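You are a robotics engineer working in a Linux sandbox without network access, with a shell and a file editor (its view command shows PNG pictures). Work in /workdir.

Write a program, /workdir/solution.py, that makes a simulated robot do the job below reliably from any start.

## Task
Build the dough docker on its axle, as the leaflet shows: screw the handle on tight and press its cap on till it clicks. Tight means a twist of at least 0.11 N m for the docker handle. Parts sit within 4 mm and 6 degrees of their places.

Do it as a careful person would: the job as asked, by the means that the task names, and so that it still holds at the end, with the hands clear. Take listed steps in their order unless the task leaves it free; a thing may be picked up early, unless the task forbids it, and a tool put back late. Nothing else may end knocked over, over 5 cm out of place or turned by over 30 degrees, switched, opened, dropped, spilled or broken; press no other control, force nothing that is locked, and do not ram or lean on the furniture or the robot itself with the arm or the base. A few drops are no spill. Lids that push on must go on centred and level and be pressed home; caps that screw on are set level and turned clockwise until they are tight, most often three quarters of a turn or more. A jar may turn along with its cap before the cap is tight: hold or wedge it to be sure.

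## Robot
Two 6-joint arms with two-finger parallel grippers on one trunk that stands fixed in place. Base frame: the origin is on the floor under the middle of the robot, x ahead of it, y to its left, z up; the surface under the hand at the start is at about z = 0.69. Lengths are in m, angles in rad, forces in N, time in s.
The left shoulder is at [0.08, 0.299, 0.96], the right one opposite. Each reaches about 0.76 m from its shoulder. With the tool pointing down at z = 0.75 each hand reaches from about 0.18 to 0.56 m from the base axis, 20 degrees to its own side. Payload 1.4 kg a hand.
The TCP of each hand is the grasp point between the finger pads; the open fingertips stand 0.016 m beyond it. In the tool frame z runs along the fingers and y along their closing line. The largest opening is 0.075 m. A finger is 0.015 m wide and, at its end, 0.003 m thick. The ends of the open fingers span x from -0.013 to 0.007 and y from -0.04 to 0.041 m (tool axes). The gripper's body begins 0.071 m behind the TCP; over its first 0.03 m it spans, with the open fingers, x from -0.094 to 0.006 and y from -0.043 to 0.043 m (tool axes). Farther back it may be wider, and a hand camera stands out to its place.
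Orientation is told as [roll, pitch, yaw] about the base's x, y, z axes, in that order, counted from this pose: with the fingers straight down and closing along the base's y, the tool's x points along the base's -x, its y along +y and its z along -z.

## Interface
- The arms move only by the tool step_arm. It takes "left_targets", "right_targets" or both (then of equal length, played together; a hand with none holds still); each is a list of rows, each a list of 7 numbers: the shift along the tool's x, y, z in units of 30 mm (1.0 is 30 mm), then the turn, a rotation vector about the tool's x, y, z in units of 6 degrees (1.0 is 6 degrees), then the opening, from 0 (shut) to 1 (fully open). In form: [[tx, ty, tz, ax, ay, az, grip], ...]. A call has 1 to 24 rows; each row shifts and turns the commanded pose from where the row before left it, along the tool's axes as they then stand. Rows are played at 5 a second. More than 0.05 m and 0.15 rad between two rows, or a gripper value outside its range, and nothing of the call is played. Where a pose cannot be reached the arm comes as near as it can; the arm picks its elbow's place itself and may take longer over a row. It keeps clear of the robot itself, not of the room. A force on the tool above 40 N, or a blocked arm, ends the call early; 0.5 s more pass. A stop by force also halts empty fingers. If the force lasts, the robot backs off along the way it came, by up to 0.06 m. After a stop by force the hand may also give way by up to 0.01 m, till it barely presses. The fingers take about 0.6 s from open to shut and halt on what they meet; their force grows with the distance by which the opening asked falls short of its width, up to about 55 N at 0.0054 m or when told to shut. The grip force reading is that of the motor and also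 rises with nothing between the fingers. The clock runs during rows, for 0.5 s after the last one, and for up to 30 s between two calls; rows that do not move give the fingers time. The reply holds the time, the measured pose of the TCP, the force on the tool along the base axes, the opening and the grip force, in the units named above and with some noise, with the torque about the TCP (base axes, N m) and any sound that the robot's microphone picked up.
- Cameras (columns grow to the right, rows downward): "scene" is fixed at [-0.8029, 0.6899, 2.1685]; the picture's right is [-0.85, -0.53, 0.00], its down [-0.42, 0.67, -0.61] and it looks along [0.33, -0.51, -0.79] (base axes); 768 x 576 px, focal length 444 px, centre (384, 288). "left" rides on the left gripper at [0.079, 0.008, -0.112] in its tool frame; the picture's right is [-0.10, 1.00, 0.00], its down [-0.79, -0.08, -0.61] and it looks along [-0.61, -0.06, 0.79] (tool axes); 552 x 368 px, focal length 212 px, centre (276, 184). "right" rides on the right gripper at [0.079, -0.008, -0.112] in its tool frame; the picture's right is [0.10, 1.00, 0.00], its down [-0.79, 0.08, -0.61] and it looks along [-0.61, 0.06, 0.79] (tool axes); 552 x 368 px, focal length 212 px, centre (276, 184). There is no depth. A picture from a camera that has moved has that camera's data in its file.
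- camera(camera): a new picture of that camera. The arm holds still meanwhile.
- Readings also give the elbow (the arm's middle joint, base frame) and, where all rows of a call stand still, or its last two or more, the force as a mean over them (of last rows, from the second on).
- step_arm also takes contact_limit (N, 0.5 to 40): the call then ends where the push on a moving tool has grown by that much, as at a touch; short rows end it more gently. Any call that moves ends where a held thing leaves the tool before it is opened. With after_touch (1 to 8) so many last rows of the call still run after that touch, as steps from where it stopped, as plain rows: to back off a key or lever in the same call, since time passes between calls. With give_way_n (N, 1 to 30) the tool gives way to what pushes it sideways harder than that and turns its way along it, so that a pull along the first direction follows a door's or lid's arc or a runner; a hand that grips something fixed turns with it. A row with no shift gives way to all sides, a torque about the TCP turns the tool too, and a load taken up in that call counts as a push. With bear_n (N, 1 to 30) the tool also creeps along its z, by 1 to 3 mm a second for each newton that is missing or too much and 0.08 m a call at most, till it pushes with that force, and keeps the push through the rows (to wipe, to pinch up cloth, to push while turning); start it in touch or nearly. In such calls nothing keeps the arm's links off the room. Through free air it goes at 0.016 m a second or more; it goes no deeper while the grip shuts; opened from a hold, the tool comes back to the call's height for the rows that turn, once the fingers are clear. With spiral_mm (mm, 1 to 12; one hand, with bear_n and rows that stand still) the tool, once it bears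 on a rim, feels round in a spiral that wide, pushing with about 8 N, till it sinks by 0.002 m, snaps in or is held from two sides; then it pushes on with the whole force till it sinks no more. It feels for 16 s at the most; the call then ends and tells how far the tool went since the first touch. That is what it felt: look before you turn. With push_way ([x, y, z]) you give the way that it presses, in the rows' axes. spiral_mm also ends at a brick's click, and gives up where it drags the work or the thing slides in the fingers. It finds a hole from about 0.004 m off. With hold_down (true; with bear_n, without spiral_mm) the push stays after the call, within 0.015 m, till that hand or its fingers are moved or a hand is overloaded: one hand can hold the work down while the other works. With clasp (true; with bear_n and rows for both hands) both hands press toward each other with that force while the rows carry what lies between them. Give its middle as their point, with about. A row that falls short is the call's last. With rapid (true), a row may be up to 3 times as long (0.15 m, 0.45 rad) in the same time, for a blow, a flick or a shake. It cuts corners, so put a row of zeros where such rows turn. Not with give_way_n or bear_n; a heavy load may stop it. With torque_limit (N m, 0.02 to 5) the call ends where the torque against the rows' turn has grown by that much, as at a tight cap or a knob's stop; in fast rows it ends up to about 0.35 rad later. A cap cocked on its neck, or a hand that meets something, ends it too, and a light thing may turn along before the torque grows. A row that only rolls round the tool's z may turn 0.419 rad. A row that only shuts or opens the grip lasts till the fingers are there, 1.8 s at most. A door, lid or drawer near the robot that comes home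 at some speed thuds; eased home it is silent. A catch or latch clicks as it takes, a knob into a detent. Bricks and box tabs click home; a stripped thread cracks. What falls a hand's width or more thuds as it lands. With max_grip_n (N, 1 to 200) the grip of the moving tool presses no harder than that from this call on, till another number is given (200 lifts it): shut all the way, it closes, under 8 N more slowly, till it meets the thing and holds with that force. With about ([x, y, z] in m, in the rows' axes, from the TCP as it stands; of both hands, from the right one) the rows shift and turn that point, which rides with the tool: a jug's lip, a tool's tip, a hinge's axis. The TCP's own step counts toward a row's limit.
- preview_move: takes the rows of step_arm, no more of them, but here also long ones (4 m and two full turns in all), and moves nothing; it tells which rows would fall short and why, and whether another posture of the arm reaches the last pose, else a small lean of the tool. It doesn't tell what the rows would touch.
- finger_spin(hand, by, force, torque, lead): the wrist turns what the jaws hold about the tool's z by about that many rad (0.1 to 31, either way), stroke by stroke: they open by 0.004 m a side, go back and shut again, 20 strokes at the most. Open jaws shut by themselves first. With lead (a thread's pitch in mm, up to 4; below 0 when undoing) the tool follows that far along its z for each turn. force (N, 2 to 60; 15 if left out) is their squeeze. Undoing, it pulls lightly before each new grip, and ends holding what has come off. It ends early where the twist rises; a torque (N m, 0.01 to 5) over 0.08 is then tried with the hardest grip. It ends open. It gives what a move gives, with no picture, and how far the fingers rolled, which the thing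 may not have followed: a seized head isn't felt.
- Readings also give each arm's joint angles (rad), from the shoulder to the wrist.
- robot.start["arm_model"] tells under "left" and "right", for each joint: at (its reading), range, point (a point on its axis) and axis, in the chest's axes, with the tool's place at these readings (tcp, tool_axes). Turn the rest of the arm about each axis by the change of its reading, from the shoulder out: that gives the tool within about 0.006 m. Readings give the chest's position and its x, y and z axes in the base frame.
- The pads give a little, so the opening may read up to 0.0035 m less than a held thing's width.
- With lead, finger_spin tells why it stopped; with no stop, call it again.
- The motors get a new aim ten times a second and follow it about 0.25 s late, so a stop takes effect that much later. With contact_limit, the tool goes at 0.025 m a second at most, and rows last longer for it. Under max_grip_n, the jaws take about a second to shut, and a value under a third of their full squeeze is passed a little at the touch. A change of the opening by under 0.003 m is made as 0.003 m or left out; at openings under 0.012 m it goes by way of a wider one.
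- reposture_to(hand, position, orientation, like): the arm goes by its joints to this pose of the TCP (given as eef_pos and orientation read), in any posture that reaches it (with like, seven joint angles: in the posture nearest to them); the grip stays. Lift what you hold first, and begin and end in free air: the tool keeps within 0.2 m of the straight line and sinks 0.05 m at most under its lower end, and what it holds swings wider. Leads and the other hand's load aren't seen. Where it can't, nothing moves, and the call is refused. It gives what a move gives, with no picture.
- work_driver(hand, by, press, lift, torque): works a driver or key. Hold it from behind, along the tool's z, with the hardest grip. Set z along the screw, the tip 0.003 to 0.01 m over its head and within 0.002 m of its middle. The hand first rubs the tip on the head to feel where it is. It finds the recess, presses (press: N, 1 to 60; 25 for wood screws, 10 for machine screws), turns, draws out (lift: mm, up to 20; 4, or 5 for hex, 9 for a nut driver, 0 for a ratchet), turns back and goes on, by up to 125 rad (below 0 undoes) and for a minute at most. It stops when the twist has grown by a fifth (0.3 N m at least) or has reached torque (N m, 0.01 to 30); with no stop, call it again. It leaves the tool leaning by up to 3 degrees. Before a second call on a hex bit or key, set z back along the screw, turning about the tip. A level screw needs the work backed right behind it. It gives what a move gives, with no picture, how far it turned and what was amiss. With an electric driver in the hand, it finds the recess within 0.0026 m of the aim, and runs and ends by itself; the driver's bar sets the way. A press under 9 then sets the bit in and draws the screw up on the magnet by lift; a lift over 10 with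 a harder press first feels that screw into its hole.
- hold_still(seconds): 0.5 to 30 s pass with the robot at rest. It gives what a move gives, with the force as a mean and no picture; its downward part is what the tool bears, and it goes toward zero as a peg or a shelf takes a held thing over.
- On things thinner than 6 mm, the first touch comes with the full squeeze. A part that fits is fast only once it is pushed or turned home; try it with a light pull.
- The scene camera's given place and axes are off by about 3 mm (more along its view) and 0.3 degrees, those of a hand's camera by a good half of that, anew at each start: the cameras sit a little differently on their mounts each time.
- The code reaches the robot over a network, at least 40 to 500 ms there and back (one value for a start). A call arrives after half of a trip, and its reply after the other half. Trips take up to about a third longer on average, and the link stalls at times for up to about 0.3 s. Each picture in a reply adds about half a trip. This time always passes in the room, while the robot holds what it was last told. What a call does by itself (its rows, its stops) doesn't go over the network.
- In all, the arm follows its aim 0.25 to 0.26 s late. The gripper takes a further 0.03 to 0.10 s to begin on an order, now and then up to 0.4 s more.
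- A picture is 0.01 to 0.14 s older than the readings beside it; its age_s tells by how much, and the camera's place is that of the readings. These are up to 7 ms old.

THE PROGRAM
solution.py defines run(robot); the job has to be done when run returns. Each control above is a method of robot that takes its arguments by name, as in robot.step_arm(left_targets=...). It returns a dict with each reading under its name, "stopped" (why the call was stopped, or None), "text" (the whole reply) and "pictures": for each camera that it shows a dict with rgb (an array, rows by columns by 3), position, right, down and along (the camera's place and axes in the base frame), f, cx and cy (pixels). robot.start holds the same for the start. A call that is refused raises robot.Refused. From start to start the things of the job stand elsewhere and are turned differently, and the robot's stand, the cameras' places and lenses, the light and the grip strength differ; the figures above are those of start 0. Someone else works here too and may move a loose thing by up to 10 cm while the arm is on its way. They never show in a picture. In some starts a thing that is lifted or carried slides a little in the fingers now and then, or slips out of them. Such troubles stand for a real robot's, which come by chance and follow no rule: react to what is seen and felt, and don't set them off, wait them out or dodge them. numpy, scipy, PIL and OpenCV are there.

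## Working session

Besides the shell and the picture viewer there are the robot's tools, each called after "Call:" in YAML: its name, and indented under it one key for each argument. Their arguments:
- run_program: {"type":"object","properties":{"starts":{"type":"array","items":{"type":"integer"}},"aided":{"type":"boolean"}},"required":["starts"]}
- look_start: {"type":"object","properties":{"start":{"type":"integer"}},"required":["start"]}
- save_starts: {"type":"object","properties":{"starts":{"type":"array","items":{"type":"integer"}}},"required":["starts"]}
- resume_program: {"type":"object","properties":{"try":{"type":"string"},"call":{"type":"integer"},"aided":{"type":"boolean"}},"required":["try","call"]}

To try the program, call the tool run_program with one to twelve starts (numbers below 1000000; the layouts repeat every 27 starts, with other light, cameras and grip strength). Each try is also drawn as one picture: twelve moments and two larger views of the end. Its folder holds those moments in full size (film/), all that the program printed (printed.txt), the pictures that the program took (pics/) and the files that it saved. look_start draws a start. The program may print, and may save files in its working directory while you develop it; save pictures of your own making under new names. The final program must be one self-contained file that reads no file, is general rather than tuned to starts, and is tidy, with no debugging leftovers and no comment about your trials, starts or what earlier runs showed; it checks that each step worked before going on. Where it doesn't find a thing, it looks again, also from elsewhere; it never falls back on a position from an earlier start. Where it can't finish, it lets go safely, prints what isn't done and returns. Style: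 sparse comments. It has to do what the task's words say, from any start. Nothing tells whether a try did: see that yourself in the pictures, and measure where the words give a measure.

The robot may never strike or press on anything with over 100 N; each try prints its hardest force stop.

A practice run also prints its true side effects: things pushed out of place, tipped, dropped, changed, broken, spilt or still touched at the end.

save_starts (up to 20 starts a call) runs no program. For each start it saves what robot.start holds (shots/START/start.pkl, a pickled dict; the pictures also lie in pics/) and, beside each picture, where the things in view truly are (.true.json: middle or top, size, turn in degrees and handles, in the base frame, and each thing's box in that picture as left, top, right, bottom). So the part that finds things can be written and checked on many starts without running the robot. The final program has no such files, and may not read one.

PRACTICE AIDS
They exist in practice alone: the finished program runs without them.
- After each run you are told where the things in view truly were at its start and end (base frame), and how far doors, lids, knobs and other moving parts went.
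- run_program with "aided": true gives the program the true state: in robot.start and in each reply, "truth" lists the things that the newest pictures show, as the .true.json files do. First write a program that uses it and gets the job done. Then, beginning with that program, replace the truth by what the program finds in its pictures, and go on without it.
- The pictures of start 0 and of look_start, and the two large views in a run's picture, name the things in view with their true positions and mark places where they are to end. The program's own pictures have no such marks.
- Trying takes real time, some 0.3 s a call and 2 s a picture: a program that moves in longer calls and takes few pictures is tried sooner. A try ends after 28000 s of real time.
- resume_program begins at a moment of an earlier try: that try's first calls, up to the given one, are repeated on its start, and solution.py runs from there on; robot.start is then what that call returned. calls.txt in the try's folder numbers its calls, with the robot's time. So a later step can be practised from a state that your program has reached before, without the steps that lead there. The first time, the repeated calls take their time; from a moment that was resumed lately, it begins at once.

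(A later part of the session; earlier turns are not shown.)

```bash
cd /workdir; cat dev/map.py dev/solid.py dev/rec.py dev/x9.py
```

```text
class Picture:
    """A hand camera's picture with the pose that the arm's model gives for it."""

    FINGER = np.array([[.0045, 0, .017], [-.002, 0, .017], [.0045, .003, .017], [.005, .011, -.012], [.005, 0, -.012],
                       [-.016, 0, -.008], [-.016, .011, -.008], [.005, .028, -.034], [.005, 0, -.06],
                       [-.012, .038, -.06], [-.06, 0, -.06], [.005, .02, -.06]])

    def __init__(self, shot, arm, q):
        self.rgb = shot['rgb'].astype(np.float32)
        self.f, self.centre = shot['f'], np.array([shot['cx'], shot['cy']]) - 0.5
        self.arm, self.q, self.play = arm, q, arm.play.copy()
        self.seen, self.settled = [], False
        self.place()
        self.free = self.unmasked(arm.width)

    @cached_property
    def edges(self):
        light = np.log(self.rgb + 8)
        return np.tanh((light - smooth(light, self.free, 2.5)) / 0.15) * self.free[..., None]

    @cached_property
    def slopes(self):
        fields = np.dstack([np.log(self.rgb + 8).mean(2), 2 * warmth(self.rgb)])
        return np.dstack(np.gradient(cv2.GaussianBlur(fields, (0, 0), 0.6), axis=(1, 0)))

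    def forget(self):
        self.rgb = self.edges = self.slopes = self.free = None

    def place(self):
        self.tcp, self.tool, self.J, self.p, self.R, self.terms = self.arm.model(self.q, self.play)

    def unmasked(self, width):
        mask = np.zeros(self.rgb.shape[:2], np.uint8)
        for sign in (-1, 1):
            uv = self.pixels(self.tcp + ((self.FINGER + [0, width / 2, 0]) * [1, sign, 1]) @ self.tool.T)
            for part in (uv[:7], uv[3:]):
                cv2.fillConvexPoly(mask, cv2.convexHull(np.round(part).astype(np.int32)), 1)
        mask[255:, 105:460] = 1
        return cv2.dilate(mask, np.ones((7, 7), np.uint8)) == 0

    def hide(self, points):
        if ((points - self.p) @ self.R[:, 2]).min() > 0.01:
            hull = cv2.convexHull(np.round(np.clip(self.pixels(points), -9999, 9999)).astype(np.int32))
            self.free = cv2.fillConvexPoly(self.free.astype(np.uint8), hull, 0) > 0

    def pixels(self, points):
        X = (np.asarray(points) - self.p) @ self.R
        return self.centre + self.f * X[..., :2] / np.maximum(X[..., 2:], 1e-3)

    def rays(self, uv):
        uv = (np.asarray(uv, float) - self.centre) / self.f
        return np.concatenate([uv, np.ones_like(uv[..., :1])], -1) @ self.R.T

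    def hit(self, uv, z):
        d = self.rays(uv)
        return self.p + d * ((z - self.p[2]) / d[..., 2:])

    def shows(self, points):
        u, v = np.moveaxis(np.round(self.pixels(points)).astype(int), -1, 0)
        height, width = self.free.shape
        inside = (u >= 0) & (u < width) & (v >= 0) & (v < height)
        return inside & self.free[v % height, u % width]

    def colour_at(self, points):
        u, v = np.moveaxis(np.round(self.pixels(points)).astype(int), -1, 0)
        height, width = self.free.shape
        return self.rgb[v % height, u % width]

    def warmth_at(self, points):
        return warmth(self.colour_at(points))


class Mark:
    """A thing's place in the map."""

    def __init__(self, kind, p, spread):
        self.kind, self.p = kind, np.array(p, float)
        self.prior, self.spread = self.p.copy(), np.array(spread, float)
        self.here, self.up, self.spin, self.hits, self.failures = True, np.eye(3), 0.0, 0, 0
        self.upturned = False

    @property
    def on_side(self):
        return self.up[2, 2] < 0.5


class Touch:
    """A point of the tool that bears on something of known height."""

    def __init__(self, arm, point, z):
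        self.arm, self.q, self.play, self.point, self.z = arm, arm.q, arm.play.copy(), point, z

    def excess(self):
        """How much too high the arm's model has the point, and how that changes with its terms."""
        p, R, *_, terms = self.arm.model(self.q, self.play)
        return (p + R @ self.point)[2] - self.z, np.r_[UP, cross(R @ self.point, UP)] @ terms[:, :-6]


class Map:
    """Fits both arms' error terms and all marks to every picture and touch so far."""

    JITTER = 0.0012

    def __init__(self, arms):
        self.arms, self.marks, self.pictures, self.touches = arms, [], [], []
        self.cover = np.eye(2 * Arm.TERMS)

    def add(self, kind, p, spread=(0.05, 0.05, 2e-4)):
        mark = Mark(kind, p, spread)
        mark.column = len(self.cover)
        self.marks.append(mark)
        self.cover = np.pad(self.cover, (0, 3))
        self.cover[-3:, -3:] = np.diag(mark.spread ** 2)
        return mark

    def of(self, kind):
        return [m for m in self.marks if m.kind == kind and m.here]

    def record(self, picture, mark, find):
        picture.seen.append((mark, find.uv, 0.6 if isinstance(find, Outline) else 0.1 + 0.55 * find.misfit))
        mark.hits += 1
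        if mark.kind in PERIODS:
            mark.spin = find.spin

    def loosen(self, mark):
        """Let a mark find its place anew."""
        mark.prior, mark.hits = mark.p.copy(), 0
        for picture in self.pictures:
            picture.seen = [seen for seen in picture.seen if seen[0] is not mark]
        self.adjust()

    def keep(self, picture):
        self.pictures.append(picture)
        for old in self.pictures[-21:-20]:
            old.forget()
        self.adjust(3 if len(self.pictures) < 15 else 1)

    def feel(self, touch):
        """Take a touch in, unless it is far off; returns the height that the model still has too much there."""
        if abs(touch.excess()[0]) > 0.008:
            return 0.0
        self.touches.append(touch)
        self.adjust(2)
        return touch.excess()[0]

    def expect(self, picture, marks):
        """Pixels of the marks, their change with all unknowns, and the scatter from the joints' jitter."""
        P = np.array([m.p for m in marks])
        X = (P - picture.p) @ picture.R
        D = picture.f / X[:, 2, None, None] * (picture.R.T[:2] - X[:, :2, None] / X[:, 2, None, None] * picture.R[:, 2])
        by_twist = np.concatenate([-D, cross(D, (P - picture.tcp)[:, None])], 2).reshape(-1, 6)
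        A = np.zeros((2 * len(marks), len(self.cover)))
        first = self.arms.index(picture.arm) * Arm.TERMS
        A[:, first:first + Arm.TERMS] = by_twist @ picture.terms
        for i, mark in enumerate(marks):
            A[2 * i:2 * i + 2, mark.column:mark.column + 3] = D[i]
        jitter = self.JITTER * by_twist @ picture.J
        return picture.pixels(P).ravel(), A, jitter @ jitter.T

    def adjust(self, rounds=1):
        for _ in range(rounds):
            spread = np.concatenate([np.ones(2 * Arm.TERMS)] + [m.spread for m in self.marks])
            H = np.diag(spread ** -2.0)
            g = -np.concatenate([a.theta for a in self.arms] + [m.p - m.prior for m in self.marks]) / spread ** 2
            for picture in self.pictures:
                if not picture.seen:
                    continue
                picture.place()
                marks, uv, sigma = zip(*picture.seen)
                expected, A, jitter = self.expect(picture, marks)
                error, noise = np.ravel(uv) - expected, np.repeat(sigma, 2) ** 2
                rest = noise * np.linalg.solve(jitter + np.diag(noise), error)
                picture.error = error
                if picture.settled:
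                    noise = noise * np.repeat(1 + (rest ** 2 / noise).reshape(-1, 2).sum(1) / 8, 2)
                picture.settled = True
                weighted = np.linalg.solve(jitter + np.diag(noise), A).T
                H += weighted @ A
                g += weighted @ error
            for touch in self.touches:
                excess, row = touch.excess()
                terms = self.arms.index(touch.arm) * Arm.TERMS + np.arange(len(row))
                weighted = row / (0.0005 ** 2 + excess ** 2 / 16)
                H[np.ix_(terms, terms)] += np.outer(weighted, row)
                g[terms] -= weighted * excess
            self.cover = np.linalg.inv(H)
            step = self.cover @ g
            for i, arm in enumerate(self.arms):
                arm.theta = arm.theta + step[i * Arm.TERMS:(i + 1) * Arm.TERMS]
            for mark in self.marks:
                mark.p += step[mark.column:mark.column + 3]
        for picture in self.pictures[-20:]:
            picture.place()

    def match(self, picture, finds):
        """Pairs of find and mark that agree with one another and with what is known."""
        marks = [m for m in self.marks if m.here and (m.p - picture.p) @ picture.R[:, 2] > 0.03]
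        if not marks or not finds:
            return {}
        expected, A, jitter = self.expect(picture, marks)
        cover = A @ self.cover @ A.T + 4 * jitter + np.eye(len(A))
        uv = np.array([f.uv for f in finds])
        alike = np.array([[f.kind == m.kind for m in marks] for f in finds])
        index = np.arange(len(marks))

        def gaps(mean, cover, allowed):
            blocks = cover.reshape(len(marks), 2, len(marks), 2)[index, :, index]
            d = uv[:, None] - mean.reshape(-1, 2)
            return np.where(allowed, np.einsum('fmi,mij,fmj->fm', d, np.linalg.inv(blocks), d), np.inf)

        def grow(i, j):
            mean, C, allowed, pairs, score = expected, cover, alike.copy(), {}, 0.0
            gap = gaps(mean, C, allowed)
            while gap[i, j] < 25:
                pairs[i], score = marks[j], score + 30 - gap[i, j]
                allowed[i], allowed[:, j] = False, False
                two = slice(2 * j, 2 * j + 2)
                gain = C[:, two] @ np.linalg.inv(C[two, two])
                mean, C = mean + gain @ (uv[i] - mean[two]), C - gain @ C[two] + 1e-6 * np.eye(len(C))
                gap = gaps(mean, C, allowed)
                i, j = np.unravel_index(gap.argmin(), gap.shape)
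            return score, pairs

        first = gaps(expected, cover, alike)
        seeds = [np.unravel_index(k, first.shape) for k in np.argsort(first, axis=None)[:12]]
        return max((grow(i, j) for i, j in seeds), key=lambda result: result[0])[1]


def square(half, corner, heights):
    return np.array([np.sqrt(2) * (half - corner) * heading(a) + corner * heading(a + b) + z * UP
                     for a in np.pi / 4 + np.arange(4) * np.pi / 2 for b in np.linspace(-1, 1, 4) * np.pi / 4 for z in heights])


# Convex pieces from the top down, each with the weight of its outline.
SOLIDS = {
    'handle': [(circle(0.0076, [0.035]), 1), (circle(0.0076, [0.035, 0.027]), 1), (square(0.0126, 0.0062, [0.027]), 1),
               (square(0.0126, 0.0062, [0.027, -0.029]), 1), (circle(0.012, [-0.029, -0.035]), 0.7)],
    'tip': [(np.vstack([circle(0.003, [0]), circle(0.004, [-0.002, -0.012])]), 3), (circle(0.0048, [-0.012, -0.04]), 1)],
    'block': [(circle(0.0048, [0.16, 0.0275]), 1), (circle(0.0125, [0.0275]), 1), (square(0.038, 0.0005, [0]), 0.5),
              (square(0.038, 0.0005, [0, -0.045]), 1)]}
SOLIDS['rod'], SOLIDS['mounted'] = SOLIDS['block'][:2], SOLIDS['handle']
SOLIDS.update({kind: [(circle(radius, [height / 2, -height / 2]), 1)] for kind, (radius, _, height) in SHAPES.items()})
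ON_SIDE = rot([0, np.pi / 2, 0])


def contour(picture, kind, p, axes):
    """Pixels, normals and weights along the visible outlines of a solid's pieces."""
    samples, fronts = [], []
    for points, weight in SOLIDS[kind][::1 if (picture.p - p) @ axes[:, 2] > 0 else -1]:
        uv = picture.pixels(p + points @ axes.T)
        hull = uv[cv2.convexHull(uv.astype(np.float32), returnPoints=False)[:, 0]]
        edges = np.vstack([hull[1:], hull[:1]]) - hull
        lengths = norm(edges) + 1e-9
        inward, ends = edges[:, ::-1] * [-1, 1] / lengths[:, None], np.cumsum(lengths)
        along = (np.arange(60) + 0.5) / 60 * ends[-1]
        k = np.searchsorted(ends, along)
        at = hull[k] + edges[k] * (1 - (ends[k] - along) / lengths[k])[:, None]
        shown = np.full(60, weight * ends[-1])
        for normals, offsets in fronts:
            shown *= np.clip(-(at @ normals.T - offsets).min(1) - 0.2, 0, 1)
        fronts.append((inward, (inward * hull).sum(1)))
        samples.append(np.column_stack([at, inward[k], shown]))
    samples = np.vstack(samples).astype(np.float32)
    return samples[samples[:, 4] > 0]


def edginess(picture, samples, shifts, faint=0.04):
    """For each shift, how well the picture's edges run along the contour: 0 to 1."""
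    uv = (samples[:, :2] + shifts[:, None]).astype(np.float32)
    slopes = cv2.remap(picture.slopes, uv, None, cv2.INTER_CUBIC if len(shifts) == 1 else cv2.INTER_LINEAR)
    normal, other = samples[:, 2], samples[:, 3]
    a, b, c, d = np.moveaxis(slopes, -1, 0)
    across = np.square(a * normal + c * other) + np.square(b * normal + d * other)
    sharp = np.sqrt(across) / (np.sqrt(3 * (a * a + b * b + c * c + d * d) - 2 * across) + faint)
    free = cv2.remap(picture.free.view(np.uint8), uv, None, cv2.INTER_NEAREST)
    return np.where(free, sharp, 0.02 / (0.02 + faint)) @ samples[:, 4] / samples[:, 4].sum()


class Outline:
    """A solid fitted to a picture's edges near p: level, or with a hinge sliding along its axis and tipping about p."""

    def __init__(self, picture, kind, p, up, reach, spin=0.0, turning=False, hinge=None):
        self.kind, still = kind, np.zeros((1, 2))
        span = int(reach * picture.f / norm(p - picture.p)) + 1
        shifts = np.mgrid[-span:span + 1, -span:span + 1].reshape(2, -1).T
        shifts = shifts[norm(shifts) <= span]

        def pose(v):
            axes = up if hinge is None else rot(0.04 * v[3] * hinge) @ up
            normal = UP if hinge is None else cross(axes[:, 2], hinge)
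            ray = picture.rays(picture.pixels(p) + v[:2])
            return picture.p + ray * ((p - picture.p) @ normal) / (ray @ normal), axes, 0.1 * v[2]

        def score(v, shifts=still, faint=0.15):
            at, axes, turn = pose(v)
            self.samples = contour(picture, kind, at, rot([0, 0, turn]) @ axes)
            return edginess(picture, self.samples, shifts, faint)

        tries = []
        turns = spin + np.arange(-4, 4) * np.pi / 16 if turning else [spin]
        for turn, tip in itertools.product(turns, [0] if hinge is None else range(-8, 9)):
            scores = score(np.r_[0, 0, turn / 0.1, tip], shifts, 0.04)
            tries.append((scores.max(), np.r_[shifts[scores.argmax()], turn / 0.1, tip]))
        free = np.eye(4)[[True, True, turning, hinge is not None]]
        ways = [a + b for a, b in itertools.combinations([0 * free[0], *free, *-free], 2) if (a + b).any()]
        results = []
        for _, v in sorted(tries, key=lambda t: -t[0])[:2]:
            best = score(v)[0]
            for step in (0.8, 0.3, 0.1):
                for _ in range(8):
                    better, moved = max(((score(v + step * way)[0], v + step * way) for way in ways), key=lambda t: t[0])
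                    if better <= best:
                        break
                    best, v = better, moved
            results.append((best, v))
        v = max(results, key=lambda t: t[0])[1]
        self.p, self.up, self.spin = pose(v)
        self.misfit, self.uv = 1 - score(v, faint=0.04)[0], picture.pixels(self.p)


def scan(pictures, kind, z, wood, taken=(), up=np.eye(3), plain=None):
    """Where a solid stands out best in all the pictures together, and by how much; wood and plain say where wood is and is not."""
    cell, tile = 0.003, 20
    places = np.stack(np.meshgrid(0.12 + cell * np.arange(200), -0.6 + cell * np.arange(440), [z]), -1)[:, :, 0]
    total, count, strange, marked = np.zeros((4, *places.shape[:2]), np.float32)
    for picture in pictures:
        shown = picture.shows(places) & (norm(places - picture.p) < 0.6)
        scores = np.zeros_like(total)
        for row, column in itertools.product(range(0, 440, tile), range(0, 200, tile)):
            box = np.s_[row:row + tile, column:column + tile]
            if shown[box].any():
                here = places[box][shown[box]]
                samples = contour(picture, kind, here.mean(0), up)[::3]
                scores[box][shown[box]] = edginess(picture, samples, picture.pixels(here) - picture.pixels(here.mean(0)))
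        scores = cv2.dilate(scores, np.ones((3, 3), np.uint8))[..., None]
        total += shown * (scores - smooth(scores, shown, 6))[..., 0]
        count += shown
        strange += shown * (picture.shows(places[:, :, None] + wood) & (picture.warmth_at(places[:, :, None] + wood) < 0.3)).mean(2)
        marked += shown if plain is None else shown * cv2.dilate(np.uint8(picture.warmth_at(places + plain) < 0.3), np.ones((3, 3)))
    total = cv2.GaussianBlur(total / (count + 2), (0, 0), 0.8) * np.sqrt(marked / np.maximum(count, 1))
    total[strange > 0.2 * count] = 0
    for p, radius in taken:
        total[norm(places[..., :2] - p[:2]) < radius] = 0
    return places.reshape(-1, 3)[total.argmax()], total.max()


import pickle, time
class Rec:
    def __init__(s, robot):
        s._r=robot; s.start=robot.start; s.Refused=robot.Refused; s.log=[('start',{},robot.start)]; s.n=0; s.out=open('notes.txt','w')
    def __getattr__(s,n):
        f=getattr(s._r,n)
        def g(**kw):
            r=f(**kw); s.n+=1; k=dict(r)
            if r.get('pictures'):
                k['pictures']={a:dict(c,rgb=cv2.imencode('.png',c['rgb'])[1]) for a,c in r['pictures'].items()}
            if 'truth' in r and r['truth']: s.truth=r['truth']
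            s.log.append((n,kw,k))
            if r.get('stopped'): s.note('STOP',n,r['stopped'])
            extra=[l for l in r.get('text','').split('\n') if l and not l.startswith(('clock','left_','right_','chest','left joints','right joints'))]
            extra=[l for l in extra if any(w in l for w in ('heard','short','stopped','left the','meet'))]
            if extra and n!='camera': s.note('TEXT',n,' | '.join(extra))
            return r
        return g
    def note(s,*a):
        with np.printoptions(precision=4,suppress=True,linewidth=200):
            print('[%d]'%s.n,*[round(float(x),4) if isinstance(x,(float,np.floating)) else x for x in a],file=s.out,flush=True)
    def truth_near(s,p):
        T=s.__dict__.get('truth') or s.start.get('truth')
        if not T: return ''
        t=min(T,key=lambda t:norm(p-t['centre']))
        return 'TRUE %s d=%s yaw %s tilt %s'%(t['name'].split()[-1],((p-t['centre'])*1e3).round(1),t['yaw'],t['tilt'])
    def save(s):
        pickle.dump(s.log,open('log.pkl','wb'))


def run(robot):
    robot = Rec(robot)
    job = Job(robot); eyes = job.eyes
    try:
        job.attempt(eyes.survey)
        job.lost += [(kind, eyes.tip.p) for kind in job.due]; job.recount()
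        job.room.posts['stack'] = (eyes.tip.p, PIN_RADIUS, 0.9)
        dice = np.random.default_rng(int(1e4 * abs(job.left.zero[0]) + 1e6 * abs(eyes.tip.p[0])))
        def upset(kind):
            gap, yaw, arm, mark = max(((*job.stance(a, m, 0.7), a, m) for a in job.arms for m in job.map.of(kind)), key=lambda t: t[0])
            job.pick(mark, arm, yaw, 0.7)
            held = arm.held
            held.axes = held.axes @ rot([0, -np.pi / 2, 0])
            if kind != 'handle': held.safe_lean = lambda: -0.72
            high = 0.05 if kind == 'handle' else radius_of(kind)
            for _ in range(6000):
                p = np.r_[job.room.block.p[:2] + dice.uniform(-1, 1, 2) * [0.15, 0.35], BOARD + high]
                yaw = bearing(arm, p) + dice.uniform(-1.9, 1.9)
                if job.spare(kind, p[None])[0] < (0.045 if kind == 'handle' else 0.025): continue
                qs = [arm.solve(*held.carry(p + k * LIFT, yaw)) for k in (0, 1)]
                if all(arm.ease(q) > 0.008 and job.room.gaps(arm, q, but=['arm'])[0].min() > 0.012 for q in qs): break
            else:
                held.axes = held.axes @ rot([0, np.pi / 2, 0]); held.safe_lean = lambda: 0.68
                raise Trouble('no spot')
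            job.room.park(job.arms[arm is job.left])
            job.room.travel(arm, arm.solve(*held.carry(p + LIFT, yaw)))
            arm.glide(*held.carry(p + (0.0 if kind == 'handle' else 0.01) * UP, yaw), step=0.006)
            if kind != 'handle':
                arm.sink(held.p, p[2] - 0.01)
            at = arm.place_of(held.p)
            arm.release(opening(kind)); job.rise(arm); arm.shoot()
            job.note('UPSET', kind, at, job.truth(at))
            arm.dropped.add(kind); job.lost.append((kind, at))
            for m in job.map.of(kind): m.kind = 'wheel'
            job.due[kind] = 1
        for kind in ('handle', 'cap', 'spacer', 'flange'):
            try:
                job.recover()
                others = job.map.of(kind)
                upset(kind)
                for m in others: m.kind = kind
                job.due[kind] = len(job.map.of(kind)) + 1
                old = job.map.of(kind); of = job.map.of
                job.attempt(job.recount)
                job.map.of = lambda k: [m for m in of(k) if m not in old]
                job.due[kind] = 1
                job.attempt(job.fetch, kind)
                job.note('FETCHED', kind, job.left.held.lean(), job.truth(job.left.place_of(job.left.held.p)))
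                job.recover()
            except Trouble as t:
                job.note('TROUBLE GAVE UP', t)
            job.map.__dict__.pop('of', None)
    except Exception:
        import traceback; robot.note(traceback.format_exc())
    robot.note('END'); robot.save(); print(' ' * 2500)
```

```bash
cd /workdir; cat dev/vis.py dev/room.py; cat dev/sum.sh
```

```text
# Outer radius, bore radius and thickness of the flat parts.
SHAPES = {'wheel': (0.0171, 0.0054, 0.009), 'spacer': (0.0129, 0.0053, 0.008),
          'flange': (0.02, 0.0054, 0.009), 'cap': (0.0127, 0.0, 0.012)}
PIN_RADIUS, PIN_PITCH, BLUE = 0.028, np.pi / 6, -0.24


def reach_of(kind):
    return PIN_RADIUS if kind == 'wheel' else SHAPES[kind][0]


def warmth(rgb):
    return np.log((rgb[..., 0] + 8) / (rgb[..., 2] + 8))


def soft(inside, blur):
    """Share of each pixel that lies where the field is positive."""
    gy, gx = np.gradient(inside)
    return 0.5 + 0.5 * np.tanh(0.85 * inside / (np.hypot(gx, gy) + 1e-9) / blur)


def circle(radius, heights, count=16):
    return np.array([radius * heading(a) + z * UP for a in np.arange(count) * 2 * np.pi / count for z in heights])


def draw_part(kind, eye, rays, spin, blur):
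    """Cover of a flat part's faces in a patch of pixels, seen from eye in the part's axes."""
    radius, bore, height = SHAPES[kind]
    slope = (rays[..., 0] + 1j * rays[..., 1]) / np.minimum(rays[..., 2], -0.05)
    mid = eye[0] + 1j * eye[1] - eye[2] * slope
    high, low = mid + slope * height / 2, mid - slope * height / 2
    t = np.clip((high * np.conj(high - low)).real / (np.abs(high - low) ** 2 + 1e-12), 0, 1)
    top = soft(radius - np.abs(high), blur)
    side = np.maximum(soft(radius - np.abs(high + t * (low - high)), blur) - top, 0)
    faces = []
    if kind == 'wheel':
        back = np.exp(-1j * (np.round((np.angle(mid) - spin) / PIN_PITCH) * PIN_PITCH + spin))
        at, way = mid * back, slope * back
        off = np.abs(at.imag) / np.sqrt(1 + way.imag ** 2)
        out = PIN_RADIUS - at.real + way.real * way.imag * at.imag / (1 + way.imag ** 2)
        inside = np.minimum(0.001 + 0.12 * out - off, out) / np.abs(np.gradient(mid, axis=1))
        pins = (0.5 + 0.5 * np.tanh(0.85 * inside / blur)) * (1 - top) * (1 - side * soft(radius - np.abs(mid), blur))
        side = side * (1 - pins)
        faces.append(pins)
    if bore:
        hole = soft(bore - np.abs(high), blur)
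        through = np.minimum(hole, soft(bore - np.abs(low), blur))
        top = top - hole
        faces += [through, hole - through]
    return [top, side] + faces


def smooth(image, weight, sigma):
    """Local mean of the image over the weighted pixels."""
    total = np.dstack([image * weight[..., None], weight]).astype(np.float32)
    total = cv2.GaussianBlur(total, (0, 0), sigma) + 0.003 * np.float32(cv2.mean(total)[:total.shape[2]])
    return total[..., :-1] / (total[..., -1:] + 1e-9)


class Patch:
    """The unmasked pixels round some points, to be explained as coloured layers before a smooth background."""

    def __init__(self, picture, points):
        self.picture, size = picture, np.array(picture.free.shape[::-1])
        uv = picture.pixels(points)
        low = np.clip(np.floor(uv.min(0) - 3), 0, size - 3).astype(int)
        high = np.clip(np.ceil(uv.max(0) + 4), low + 3, size).astype(int)
        self.box = np.s_[low[1]:high[1], low[0]:high[0]]
        self.uv = np.dstack(np.mgrid[self.box][::-1])
        hull = np.zeros(self.uv.shape[:2], np.uint8)
        cv2.fillConvexPoly(hull, cv2.convexHull(np.round(np.clip(uv - low, -999, 999)).astype(np.int32)), 1)
        self.use = (cv2.dilate(hull, np.ones((5, 5), np.uint8)) > 0) & picture.free[self.box]
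        self.size, self.image, self.rays = self.use.sum(), picture.rgb[self.box], picture.rays(self.uv)
        self.sigma = 1.5 + 0.015 * np.sqrt(self.size)

    def draw(self, kind, p, up, spin, blur):
        return draw_part(kind, (self.picture.p - p) @ up, self.rays @ up, spin, blur)

    def explain(self, layers):
        self.ground = np.maximum(1 - sum(layers), 0)
        rest = self.image.copy()
        for cover in (layers[0], self.ground):
            rest -= cover[..., None] * smooth(self.image, np.square(cover * cover) * self.use, self.sigma)
        A, rest = np.stack([cover[self.use] for cover in layers], 1), rest[self.use]
        self.rest = rest - A @ np.linalg.solve(A.T @ A + 1e-2 * np.eye(A.shape[1]), A.T @ rest)
        return self.rest.ravel()

    def misfit(self):
        """The share of the patch's detail that the layers leave unexplained."""
        rest = np.zeros_like(self.image)
        rest[self.use] = self.rest
        left, detail = [(image - smooth(image, self.use, self.sigma))[self.use].std() for image in (rest, self.image)]
        return left / (detail + 1e-6)

    def colours(self, cover):
        return self.image[self.use & (cover >= 0.8 * cover[self.use].max())]

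    def seek(self, layers, reach):
        """How well, and at which shift in pixels, the layers' edges agree best with the picture's."""
        rows, columns = self.box
        edges = np.pad(self.picture.edges, ((reach, reach), (reach, reach), (0, 0)))
        window = edges[rows.start:rows.stop + 2 * reach, columns.start:columns.stop + 2 * reach]
        score = 0.0
        for cover in (sum(layers), layers[0]):
            cover = cover.astype(np.float32)
            pattern = cover - cv2.GaussianBlur(cover, (0, 0), 2.5)
            for channel in cv2.split(window):
                score = score + cv2.matchTemplate(channel, pattern, cv2.TM_CCORR) ** 2 / (np.square(pattern).sum() + 1)
        _, best, _, place = cv2.minMaxLoc(score)
        return best, np.array(place) - reach


def descend(residual, v, rounds=10):
    """Robust Gauss-Newton on parameters that are scaled to about a pixel each."""
    def cost(r):
        return np.sqrt(1 + (r / 10) ** 2).sum()

    v = np.array(v, float)
    r = residual(v)
    for _ in range(rounds):
        J = np.stack([(residual(v + 0.02 * e) - r) / 0.02 for e in np.eye(len(v))], 1)
        weighted = J.T / np.sqrt(1 + (r / 10) ** 2)
        step = -np.linalg.solve(weighted @ J + 1e-3 * np.eye(len(v)), weighted @ r)
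        step *= min(1, 2 / (np.abs(step).max() + 1e-9))
        for stride in (2.0, 0.9, 0.3):
            tried = residual(v + stride * step)
            if cost(tried) < cost(r):
                v, r = v + stride * step, tried
                break
        else:
            break
        if np.abs(step).max() < 0.03:
            break
    residual(v)
    return v


class Find:
    """A thing fitted to a picture near p: in its own plane, or also in distance and in tilt about a given axis."""

    def __init__(self, picture, kind, p, up=np.eye(3), reach=0.004, spin=None, depth=False, hinge=None):
        self.kind, self.p, self.up, self.spin, self.misfit = kind, p, up, spin or 0.0, 9.0
        bounds = circle(reach_of(kind) + 0.005, (-0.007, 0.007)) @ up.T
        patch = Patch(picture, p + bounds)
        if patch.size < 50:
            return
        distance = norm(p - picture.p)
        pixel = max(distance / picture.f, 0.0007)
        spins = [self.spin] if spin is not None or kind != 'wheel' else np.arange(6) * PIN_PITCH / 6
        tries = [(*patch.seek(patch.draw(kind, p, up, s, 0.9), int(reach / pixel) + 2), s) for s in spins]
        _, shift, spin = max(tries, key=lambda result: result[0])
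        ray = picture.rays(picture.pixels(p) + shift)
        p = picture.p + ray * (distance / norm(ray) if depth else (p - picture.p) @ up[:, 2] / (ray @ up[:, 2]))
        patch = self.patch = Patch(picture, p + bounds)
        if patch.size < 50:
            return
        ways = np.array([up[:, 0], up[:, 1], 3 * (p - picture.p) / distance]) * pixel

        def residual(v):
            shape = np.r_[v[2:], 0, 0]
            self.p, self.spin = p + shape[:3] @ ways, spin + 0.05 * v[1]
            self.up = up if hinge is None else rot(0.04 * shape[3] * hinge) @ up
            self.layers = patch.draw(kind, self.p, self.up, self.spin, 0.9 * np.exp(0.3 * v[0]))
            return np.r_[patch.explain(self.layers), 10 * v[0], 3 * shape[3]]

        descend(residual, np.zeros(4 + depth + (hinge is not None)))
        self.misfit, self.uv = patch.misfit(), picture.pixels(self.p)
        self.colour, self.side = [np.median(patch.colours(cover), 0) for cover in self.layers[:2]]
        ground = patch.colours(patch.ground)
        self.ground = np.median(ground[warmth(ground) >= np.median(warmth(ground))], 0)

    def plausible(self, limit=0.78):
        if self.misfit > limit or warmth(self.ground) - warmth(self.colour) < 0.12:
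            return False
        if self.kind == 'spacer':
            return min(warmth(self.colour), warmth(self.side)) < BLUE
        top, side = self.colour.sum() / self.ground.sum(), self.side.sum() / self.ground.sum()
        return -0.3 < warmth(self.colour) < 0.45 and (top < 0.6 or top < 0.9 and side < 0.6 if self.kind == 'cap' else top > 0.6)


def from_above(picture, z, cell=0.002):
    """The picture redrawn on a level plane: colours, validity and the place of each cell."""
    steps = np.arange(-0.48, 0.48, cell, dtype=np.float32)
    places = np.stack(np.meshgrid(picture.p[0] + steps, picture.p[1] + steps, [z]), -1)[:, :, 0]
    uv = picture.pixels(places).astype(np.float32)
    valid = cv2.remap(picture.free.astype(np.float32), uv, None, cv2.INTER_NEAREST) > 0
    valid &= norm(places - picture.p) < min(0.55, 3.2 * (picture.p[2] - z))
    x, y, width, height = cv2.boundingRect(valid.astype(np.uint8))
    box = np.s_[y:y + max(height, 2), x:x + max(width, 2)]
    return cv2.remap(picture.rgb, uv[box], None, cv2.INTER_LINEAR), valid[box], places[box]


def candidates(picture):
    """Places on the board where a ring of one colour stands out from the wood round it."""
    cell = 0.002
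    rgb, valid, places = from_above(picture, BOARD + 0.008, cell)
    fields = (np.dstack([warmth(rgb), np.log(rgb.mean(2) + 8), np.ones(valid.shape)]) * valid[..., None]).astype(np.float32)
    distance = np.hypot(*np.mgrid[-18:19, -18:19]) * cell

    def mean(inner, outer):
        kernel = ((distance >= inner) & (distance <= outer)).astype(np.float32)
        total = cv2.filter2D(fields, -1, kernel / kernel.sum(), borderType=cv2.BORDER_CONSTANT)
        return total[..., 0] / (total[..., 2] + 1e-3), total[..., 1] / (total[..., 2] + 1e-3), total[..., 2]

    found = []
    for kinds, ring, beyond in ((['spacer'], (0.005, 0.012), (0.016, 0.022)), (['cap'], (0, 0.012), (0.016, 0.022)),
                                (['wheel', 'flange'], (0.007, 0.018), (0.028, 0.036))):
        warm, light, share = mean(*ring)
        around, lit, shown = mean(*beyond)
        if kinds == ['spacer']:
            score = (around - warm - 0.4) * (warm < -0.15)
        elif kinds == ['cap']:
            score = (lit - light - 0.3) * (warm > -0.3) * (around - warm > 0.1)
        else:
            score = (around - warm + 0.5 * (light - lit) - 0.12) * (np.abs(warm) < 0.45) * (lit - light < 0.4)
        score = (score * (share > 0.8) * (shown > 0.55) * (around > 0.12)).astype(np.float32)
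        for v, u in np.argwhere((score > 0.05) & (score == cv2.dilate(score, np.ones((19, 19), np.uint8)))):
            if all(norm(places[v, u] - other) > 0.02 for _, other in found):
                found.append((kinds, places[v, u]))
    return found


def pierced(picture, top):
    """Whether a bore shows at this place, which tells a part from the rim of the board."""
    near = top + np.array([[x, y, 0] for x in np.arange(-3, 4) for y in np.arange(-3, 4)]) * 0.002
    uv = picture.pixels(near[:, None] + np.vstack([np.zeros(3), circle(0.011, [0], 8)])).astype(np.float32)
    light = np.log(cv2.remap(picture.rgb[..., 2], uv, None, cv2.INTER_LINEAR, borderMode=cv2.BORDER_REPLICATE) + 8)
    return (np.sort(light[:, 1:], 1)[:, 1] - light[:, 0]).max() > 0.12


def find_parts(picture, most=40, near=None):
    near = picture.p if near is None else near
    finds = []
    likely = [(kinds, top) for kinds, top in candidates(picture) if len(kinds) == 1 or pierced(picture, top)]
    for kinds, top in sorted(likely, key=lambda c: norm(c[1] - near))[:most]:
        tries = [Find(picture, k, np.r_[top[:2], BOARD + SHAPES[k][2] / 2]) for k in kinds]
        best = min(tries, key=lambda f: f.misfit)
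        if best.plausible() and all(norm(best.p - f.p) > 0.015 for f in finds):
            finds.append(best)
    return finds


def hand_balls(width):
    """Centres (tool axes) and radii of balls that cover the hand, fingertips first."""
    finger = np.array([[0.001, 0.002, 0.012, 0.005], [-0.005, 0.006, -0.008, 0.011], [-0.012, 0.014, -0.032, 0.02],
                       [-0.018, 0.02, -0.058, 0.022], [-0.045, 0.01, -0.06, 0.018]]) + [0, width / 2, 0, 0]
    rails = [[x, y, -0.083, 0.018] for x, y in ((-0.083, 0.011), (-0.083, 0.032), (-0.047, 0.031), (-0.01, 0.028))]
    half = np.vstack([finger, rails])
    body = [[-0.044, 0, -0.12, 0.045], [-0.044, 0, -0.17, 0.045], [0.03, 0, -0.12, 0.03], [0.088, 0, -0.125, 0.032]]
    return np.vstack([np.stack([half, half * [1, -1, 1, 1]], 1).reshape(-1, 4), body])


def arm_balls(arm, q, width):
    """Centres and radii of balls over the hand, its load and the forearm."""
    hand = np.vstack([hand_balls(width)] + ([arm.held.balls()] if arm.held else []))
    p, R = arm.model(q)[:2]
    return np.vstack([p + hand[:, :3] @ R.T, forearm(arm.chain(q)[3])]), np.r_[hand[:, 3], [0.05] * 4]


def forearm(joints):
    return np.array([joints[4], joints[3], 0.7 * joints[3] + 0.3 * joints[2], 0.4 * joints[3] + 0.6 * joints[2]])


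def trunk_gap(arm, q):
    """How far the arm is from where the robot halts it before its own trunk, mast and shoulders."""
    guard = np.array([[x, side * y, -0.057, r] for x, y, r in ((-0.068, 0.04, 0.049), (-0.01, 0.047, 0.042)) for side in (-1, 1)]
                     + [[0.088, 0, -0.121, 0.037], [0.046, 0, -0.116, 0.035], [-0.046, 0, -0.173, 0.055], [0, 0, 0, 0.03]])
    p, R, _, joints = arm.chain(q)
    x, y, z = np.vstack([p + guard[:, :3] @ R.T, forearm(joints)]).T
    gaps = [outside(x - 0.145, np.abs(y) - 0.43, np.abs(z - 0.825) - 0.02), np.hypot(x + 0.08, y) - 0.05,
            outside(np.hypot(x - 0.06, np.abs(y) - 0.3) - 0.055, np.abs(z - 0.95) - 0.06)]
    return (np.min(gaps, 0) - np.r_[guard[:, 3], [0.05] * 4]).min()


def outside(*sides):
    """Distance from a box or post, given the distances beyond each pair of its sides."""
    sides = np.stack(np.broadcast_arrays(*sides), -1)
    return norm(np.maximum(sides, 0)) + np.minimum(sides.max(-1), 0)


class Room:
    """What the arms must keep clear of, and routes round it."""

    TUCKED = np.array([-0.15, 1.7, 1.2])

    def __init__(self, arms):
        self.arms, self.posts, self.block = arms, {}, None

    def local(self, points):
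        """Places in the board's axes, from the top of the block in its middle."""
        return (points - self.block.p) @ rot([0, 0, self.block.spin])

    def inland(self, points):
        """How far places lie inside the board's rim."""
        return (BOARD_HALF - np.abs(self.local(points)[..., :2])).min(-1)

    def fixed(self, points, but=()):
        """Distance of each point from the posts, the block, the leaflet and the wall."""
        x, y, z = points.T
        gaps = [outside(np.hypot(x - p[0], y - p[1]) - radius, z - top)
                for name, (p, radius, top) in self.posts.items() if name not in but]
        if self.block:
            x, y, z = self.local(points).T
            gaps += [outside(np.abs(x) - 0.038, np.abs(y) - 0.038, z), 0.425 - x,
                     np.max([0.45 * (z + 0.045) - 0.89 * (x - 0.225), np.abs(y) - 0.21, z - 0.215], 0)]
        else:
            gaps.append(z - TIP)
        return np.min(gaps, 0)

    def gaps(self, arm, q, width=None, but=()):
        """Each ball's distance from the things round it and the robot itself; then its height over the board."""
        centres, radii = arm_balls(arm, q, width or (arm.width if arm.held else arm.grip * OPENING))
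        gaps = [self.fixed(centres, but), trunk_gap(arm, q) + radii]
        if 'arm' not in but:
            other = self.arms[arm is self.arms[0]]
            if not np.array_equal(other.covered[0], other.q):
                other.covered = (other.q, *arm_balls(other, other.q, other.width))
            gaps.append((norm(centres[:, None] - other.covered[1]) - other.covered[2]).min(1) - 0.015)
        return np.min(gaps, 0) - radii, centres[:, 2] - radii - BOARD

    def clearance(self, arm, q, **how):
        return min(g.min() for g in self.gaps(arm, q, **how))

    def vias(self, arm, start, goal):
        """Postures to go round by: over the straight way, and for an empty hand also drawn in toward the shoulder."""
        dice = np.random.default_rng(0)
        (p, R), (to, axes) = arm.model(start)[:2], arm.model(goal)[:2]
        vias = []
        for t in np.clip(dice.uniform(-0.3, 1.3, 90), 0, 1):
            at = p + t * (to - p) + dice.normal(size=3) * dice.uniform(0, 0.07)
            at[2] += dice.uniform() * (max(p[2], to[2], TIP) + 0.07 - at[2])
            vias.append(arm.solve(at, rot(t * turn_of(axes @ R.T)) @ R, start + t * (goal - start)))
        drawn = start + (goal - start) * np.clip(dice.uniform(-0.3, 1.3, (20 if arm.held else 120, 1)), 0, 1)
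        drawn[:, 1:4] += dice.uniform(0, 1, (len(drawn), 1)) * (self.TUCKED - drawn[:, 1:4])
        drawn += dice.normal(size=drawn.shape) * [0.2, 0.15, 0.25, 0.2, 0.1, 0.1]
        vias += list(np.clip(drawn, arm.limits[:, 0] + 0.1, arm.limits[:, 1] - 0.1))
        return [q for q in vias if q is not None and q[2] > 0.65]

    def route(self, arm, start, goal, margin):
        """Corners of a short clear way in joint space, or None."""
        ends = [(q, self.clearance(arm, q) - 0.003) for q in (start, goal)]

        def clear(q):
            return self.clearance(arm, q) > min([margin] + [gap + 2 * margin * norm(q - end) for end, gap in ends])

        def passable(a, b):
            return all(clear(q) for q in np.linspace(a, b, int(np.abs(b - a).max() / 0.04) + 2))

        def length(*corners):
            return norm(np.diff(corners, axis=0) * [1, 1, 1, 0.3, 0.3, 0.3]).sum()

        if passable(start, goal):
            return [start, goal]
        outs, backs = [], []
        for via in sorted(filter(clear, self.vias(arm, start, goal)), key=lambda q: length(start, q, goal)):
            out, back = passable(start, via), passable(goal, via)
            if out and back:
                return [start, via, goal]
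            outs += [via] * out
            backs += [via] * back
        pairs = sorted(itertools.product(outs, backs), key=lambda pair: length(start, *pair, goal))
        return next(([start, a, b, goal] for a, b in pairs[:150] if passable(a, b)), None)

    def travel(self, arm, goal):
        if goal is None:
            raise Trouble('a place is out of reach')
        corners = self.route(arm, arm.q, goal, 0.025) or self.route(arm, arm.q, goal, 0.012)
        if corners is None:
            raise Trouble('no clear way')
        path = [arm.q]
        for a, b in zip(corners, corners[1:]):
            count = int(np.abs(b - a).max() / 0.055) + 2
            path += [a + (b - a) * (0.6 * t + 0.4 * t * t * (3 - 2 * t)) for t in np.arange(1, count + 1) / count] + [b]
        if not arm.follow(path[1:]) or norm(arm.force) > BUMP:
            arm.restart()
            arm.follow(path[np.argmin(norm(path - arm.q))::-1][:10])
            raise Trouble('the arm met something')
        if np.abs(arm.q - goal).max() > 0.03:
            arm.follow(np.linspace(arm.q, goal, 5)[1:])

    def park(self, arm):
        goal = np.r_[-0.5, self.TUCKED, 1.57, 0]
        if np.abs(arm.q - goal).max() > 0.1:
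            self.travel(arm, goal)
#!/bin/bash
for d in /workdir/runs/$1_start*; do echo "== $(basename $d) $(tail -1 $d/notes.txt | cut -c1-150)"; grep -h "TROUBLE\|DROPPED\|Error\|tipped\|slid \|STOP.*force\|crack\|thud" $d/notes.txt | sed 's/  */ /g' | cut -c1-${2:-130} | head -${3:-12}; done
```

```bash
cd /workdir; cat /tmp/sub.py; for d in runs/0{2,3}*_start*; do [ -f $d/notes.txt ] && awk -v d=$(basename $d) '/stacked/{n++} /slipped out/{printf "%s:%d ", d, n}' $d/notes.txt; done; echo; grep -n "TROUBLE\|on side\|UPSET\|FETCHED\|slide plan" runs/034_start*/notes.txt | cut -c1-220 | sed 's/  */ /g' | head -80
```

```text
import os; os.chdir('/workdir/dev')
def sub(f,a,b,n=1):
    s=open(f).read(); assert s.count(a)>=1,(f,a); assert n!=1 or s.count(a)==1,(f,a,s.count(a)); open(f,'w').write(s.replace(a,b))
021_start31:6 021_start42:13 021_start43:14 021_start45:7 025_start39:3 025_start39:11 025_start52:7 027_start44:13 027_start47:1 028_start12:4 028_start20:2 028_start46:9 031_start12:0 031_start12:2 031_start12:14 031_start39:8 031_start39:11 033_start3:0 
runs/034_start3/notes.txt:43:[52] UPSET handle [ 0.3982 -0.1647 0.7492] TRUE handle d=[ 2.2 -1.7 34.2] yaw -141.0 tilt 91
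runs/034_start3/notes.txt:48:[55] on side handle [ 0.5516 -0.0156 0.7146] 264.5569 TRUE ring d=[-7.4 24.4 8.6] yaw -22.0 tilt 0
runs/034_start3/notes.txt:52:[57] TROUBLE the handle is not where it was
runs/034_start3/notes.txt:58:[59] on side handle [ 0.5606 -0.0054 0.7146] 263.4598 TRUE ring d=[ 1.6 34.6 8.6] yaw -22.0 tilt 0
runs/034_start3/notes.txt:63:[61] TROUBLE the handle is not where it was
runs/034_start3/notes.txt:69:[63] on side handle [ 0.5606 -0.0056 0.7146] 267.5859 TRUE ring d=[ 1.6 34.4 8.6] yaw -22.0 tilt 0
runs/034_start3/notes.txt:73:[65] TROUBLE the handle is not where it was
runs/034_start3/notes.txt:79:[67] on side handle [ 0.5596 -0.0062 0.7146] 266.3719 TRUE ring d=[ 0.6 33.8 8.6] yaw -22.0 tilt 0
runs/034_start3/notes.txt:83:[69] TROUBLE the handle is not where it was
runs/034_start3/notes.txt:89:[71] on side handle [ 0.5593 -0.0068 0.7146] 262.8173 TRUE ring d=[ 0.3 33.2 8.6] yaw -22.0 tilt 0
runs/034_start3/notes.txt:94:[73] TROUBLE the handle is not where it was
runs/034_start3/notes.txt:102:[78] TROUBLE the handle is not where it was
runs/034_start3/notes.txt:108:[81] on side handle [0.5902 0.0453 0.7147] 40.9635 TRUE ring d=[21.2 15.3 8.7] yaw -56.0 tilt 0
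runs/034_start3/notes.txt:110:[81] TROUBLE a handle cannot be reached
runs/034_start3/notes.txt:112:[81] TROUBLE a handle cannot be reached
runs/034_start3/notes.txt:113:[81] TROUBLE GAVE UP a handle cannot be reached
runs/034_start3/notes.txt:128:[103] UPSET cap [0.3661 0.0148 0.7188] TRUE flange d=[ 12.1 -80.2 12.8] yaw 148.0 tilt 0
runs/034_start3/notes.txt:138:[108] TROUBLE the cap lies upside down
runs/034_start3/notes.txt:159:[126] slide plan [0.3276 0.0234 0.7147] 0.022 ('right', array([ 0.2773, 0.3351, -0.9004]), array([-0.0194, -0.035 , -0. ]))
runs/034_start3/notes.txt:191:[155] FETCHED cap 0.3434 TRUE flange d=[-35. -85.4 56.2] yaw 148.0 tilt 0
runs/034_start3/notes.txt:217:[187] UPSET spacer [ 0.4097 -0.0306 0.7166] TRUE ring d=[6.7 7.4 2.6] yaw 117.0 tilt 90
runs/034_start3/notes.txt:226:[194] on side spacer [ 0.4064 -0.0298 0.7144] 25.8074 TRUE ring d=[3.4 8.2 0.4] yaw 117.0 tilt 90
runs/034_start3/notes.txt:228:[194] slide plan [ 0.4064 -0.0298 0.7144] 0.022 ('right', array([ 0.3429, 0.2676, -0.9004]), array([-0.036 , -0.0174, -0. ]))
runs/034_start3/notes.txt:257:[218] FETCHED spacer 0.3508 TRUE ring d=[4.6 8.3 1. ] yaw 44.0 tilt 180
runs/034_start3/notes.txt:282:[247] UPSET flange [0.3199 0.1596 0.7296] TRUE flange d=[ 8.9 11.6 8.6] yaw -165.0 tilt 90
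runs/034_start3/notes.txt:288:[250] on side flange [ 0.3846 -0.1233 0.7213] -34.4548 TRUE handle d=[-11.4 39.7 6.3] yaw -141.0 tilt 91
runs/034_start3/notes.txt:290:[250] slide plan [ 0.3846 -0.1233 0.7213] 0.022 ('left', array([ 0.2647, -0.3451, -0.9004]), array([-0.033 , 0.0226, -0. ]))
runs/034_start3/notes.txt:293:[253] TROUBLE the flange is not where it was
runs/034_start3/notes.txt:297:[258] on side flange [0.3136 0.1551 0.7212] 116.7714 TRUE flange d=[2.6 7.1 0.2] yaw -165.0 tilt 90
runs/034_start3/notes.txt:299:[258] slide plan [0.3136 0.1551 0.7212] -1.0 []
runs/034_start3/notes.txt:300:[258] TROUBLE a flange cannot be reached
runs/034_start3/notes.txt:302:[258] slide plan [0.3136 0.1551 0.7212] -1.0 []
runs/034_start3/notes.txt:303:[258] TROUBLE a flange cannot be reached
runs/034_start3/notes.txt:305:[258] slide plan [0.3136 0.1551 0.7212] -1.0 []
runs/034_start3/notes.txt:306:[258] TROUBLE a flange cannot be reached
runs/034_start3/notes.txt:308:[258] slide plan [0.3136 0.1551 0.7212] -1.0 []
runs/034_start3/notes.txt:309:[258] TROUBLE a flange cannot be reached
runs/034_start3/notes.txt:311:[258] slide plan [0.3136 0.1551 0.7212] -1.0 []
runs/034_start3/notes.txt:312:[258] TROUBLE a flange cannot be reached
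runs/034_start3/notes.txt:314:[258] slide plan [0.3136 0.1551 0.7212] -1.0 []
runs/034_start3/notes.txt:315:[258] TROUBLE a flange cannot be reached
runs/034_start3/notes.txt:317:[258] slide plan [0.3136 0.1551 0.7212] -1.0 []
runs/034_start3/notes.txt:318:[258] TROUBLE a flange cannot be reached
runs/034_start3/notes.txt:319:[258] TROUBLE GAVE UP a flange cannot be reached
runs/034_start5/notes.txt:44:[55] UPSET handle [ 0.3542 -0.1089 0.7491] TRUE handle d=[-4.8 4.1 34.1] yaw 44.0 tilt 91
runs/034_start5/notes.txt:49:[57] on side handle [ 0.5339 -0.097 0.7146] 213.8762 TRUE ring d=[ 9.9 13. 8.6] yaw 12.0 tilt 0
runs/034_start5/notes.txt:56:[65] TROUBLE the handle was not gripped well
runs/034_start5/notes.txt:65:[75] TROUBLE the handle was not gripped well
runs/034_start5/notes.txt:71:[79] TROUBLE the handle is not where it was
runs/034_start5/notes.txt:77:[82] on side handle [ 0.5042 -0.0185 0.7146] 83.264 TRUE ring d=[-4.8 21.5 8.6] yaw -22.0 tilt 0
runs/034_start5/notes.txt:81:[87] TROUBLE the handle is not where it was
runs/034_start5/notes.txt:87:[92] on side handle [0.3677 0.0511 0.7147] 279.2446 TRUE ring d=[-5.3 23.1 8.7] yaw 30.0 tilt 0
runs/034_start5/notes.txt:95:[107] TROUBLE the handle was not gripped well
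runs/034_start5/notes.txt:103:[124] TROUBLE the handle was not gripped well
runs/034_start5/notes.txt:109:[130] TROUBLE the handle is not where it was
runs/034_start5/notes.txt:122:[137] on side handle [ 0.5233 -0.0412 0.7147] 329.1406 TRUE ring d=[14.3 -1.2 8.7] yaw -22.0 tilt 0
runs/034_start5/notes.txt:124:[137] TROUBLE a handle cannot be reached
runs/034_start5/notes.txt:125:[137] TROUBLE GAVE UP a handle cannot be reached
runs/034_start5/notes.txt:148:[212] TROUBLE GAVE UP the fingers do not get down beside the cap
runs/034_start5/notes.txt:169:[242] UPSET spacer [0.3078 0.4783 0.7176] TRUE ring d=[-13.2 9.3 3.6] yaw 29.0 tilt 90
runs/034_start5/notes.txt:177:[247] on side spacer [0.3134 0.4743 0.7144] 119.8181 TRUE ring d=[-7.6 5.3 0.4] yaw 29.0 tilt 90
runs/034_start5/notes.txt:179:[247] slide plan [0.3134 0.4743 0.7144] 0.022 ('left', array([ 0.2696, 0.3414, -0.9004]), array([ 0.0199, -0.0347, -0. ]))
runs/034_start5/notes.txt:202:[269] FETCHED spacer 0.3294 TRUE ring d=[-7.3 5.7 0.7] yaw 30.0 tilt 180
runs/034_start5/notes.txt:234:[306] UPSET flange [0.2672 0.4239 0.7223] TRUE flange d=[-6.8 6.9 1.3] yaw -122.0 tilt 90
runs/034_start5/notes.txt:242:[311] on side flange [0.2707 0.4233 0.7212] 148.3857 TRUE flange d=[-3.3 6.3 0.2] yaw -122.0 tilt 90
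runs/034_start5/notes.txt:244:[311] slide plan [0.2707 0.4233 0.7212] -1.0 []
runs/034_start5/notes.txt:245:[311] TROUBLE a flange cannot be reached
runs/034_start5/notes.txt:247:[311] slide plan [0.2707 0.4233 0.7212] -1.0 []
runs/034_start5/notes.txt:248:[311] TROUBLE a flange cannot be reached
runs/034_start5/notes.txt:250:[311] slide plan [0.2707 0.4233 0.7212] -1.0 []
runs/034_start5/notes.txt:251:[311] TROUBLE a flange cannot be reached
runs/034_start5/notes.txt:253:[311] slide plan [0.2707 0.4233 0.7212] -1.0 []
runs/034_start5/notes.txt:254:[311] TROUBLE a flange cannot be reached
runs/034_start5/notes.txt:256:[311] slide plan [0.2707 0.4233 0.7212] -1.0 []
runs/034_start5/notes.txt:257:[311] TROUBLE a flange cannot be reached
runs/034_start5/notes.txt:259:[311] slide plan [0.2707 0.4233 0.7212] -1.0 []
runs/034_start5/notes.txt:260:[311] TROUBLE a flange cannot be reached
runs/034_start5/notes.txt:262:[311] slide plan [0.2707 0.4233 0.7212] -1.0 []
runs/034_start5/notes.txt:263:[311] TROUBLE a flange cannot be reached
runs/034_start5/notes.txt:265:[311] slide plan [0.2707 0.4233 0.7212] -1.0 []
```

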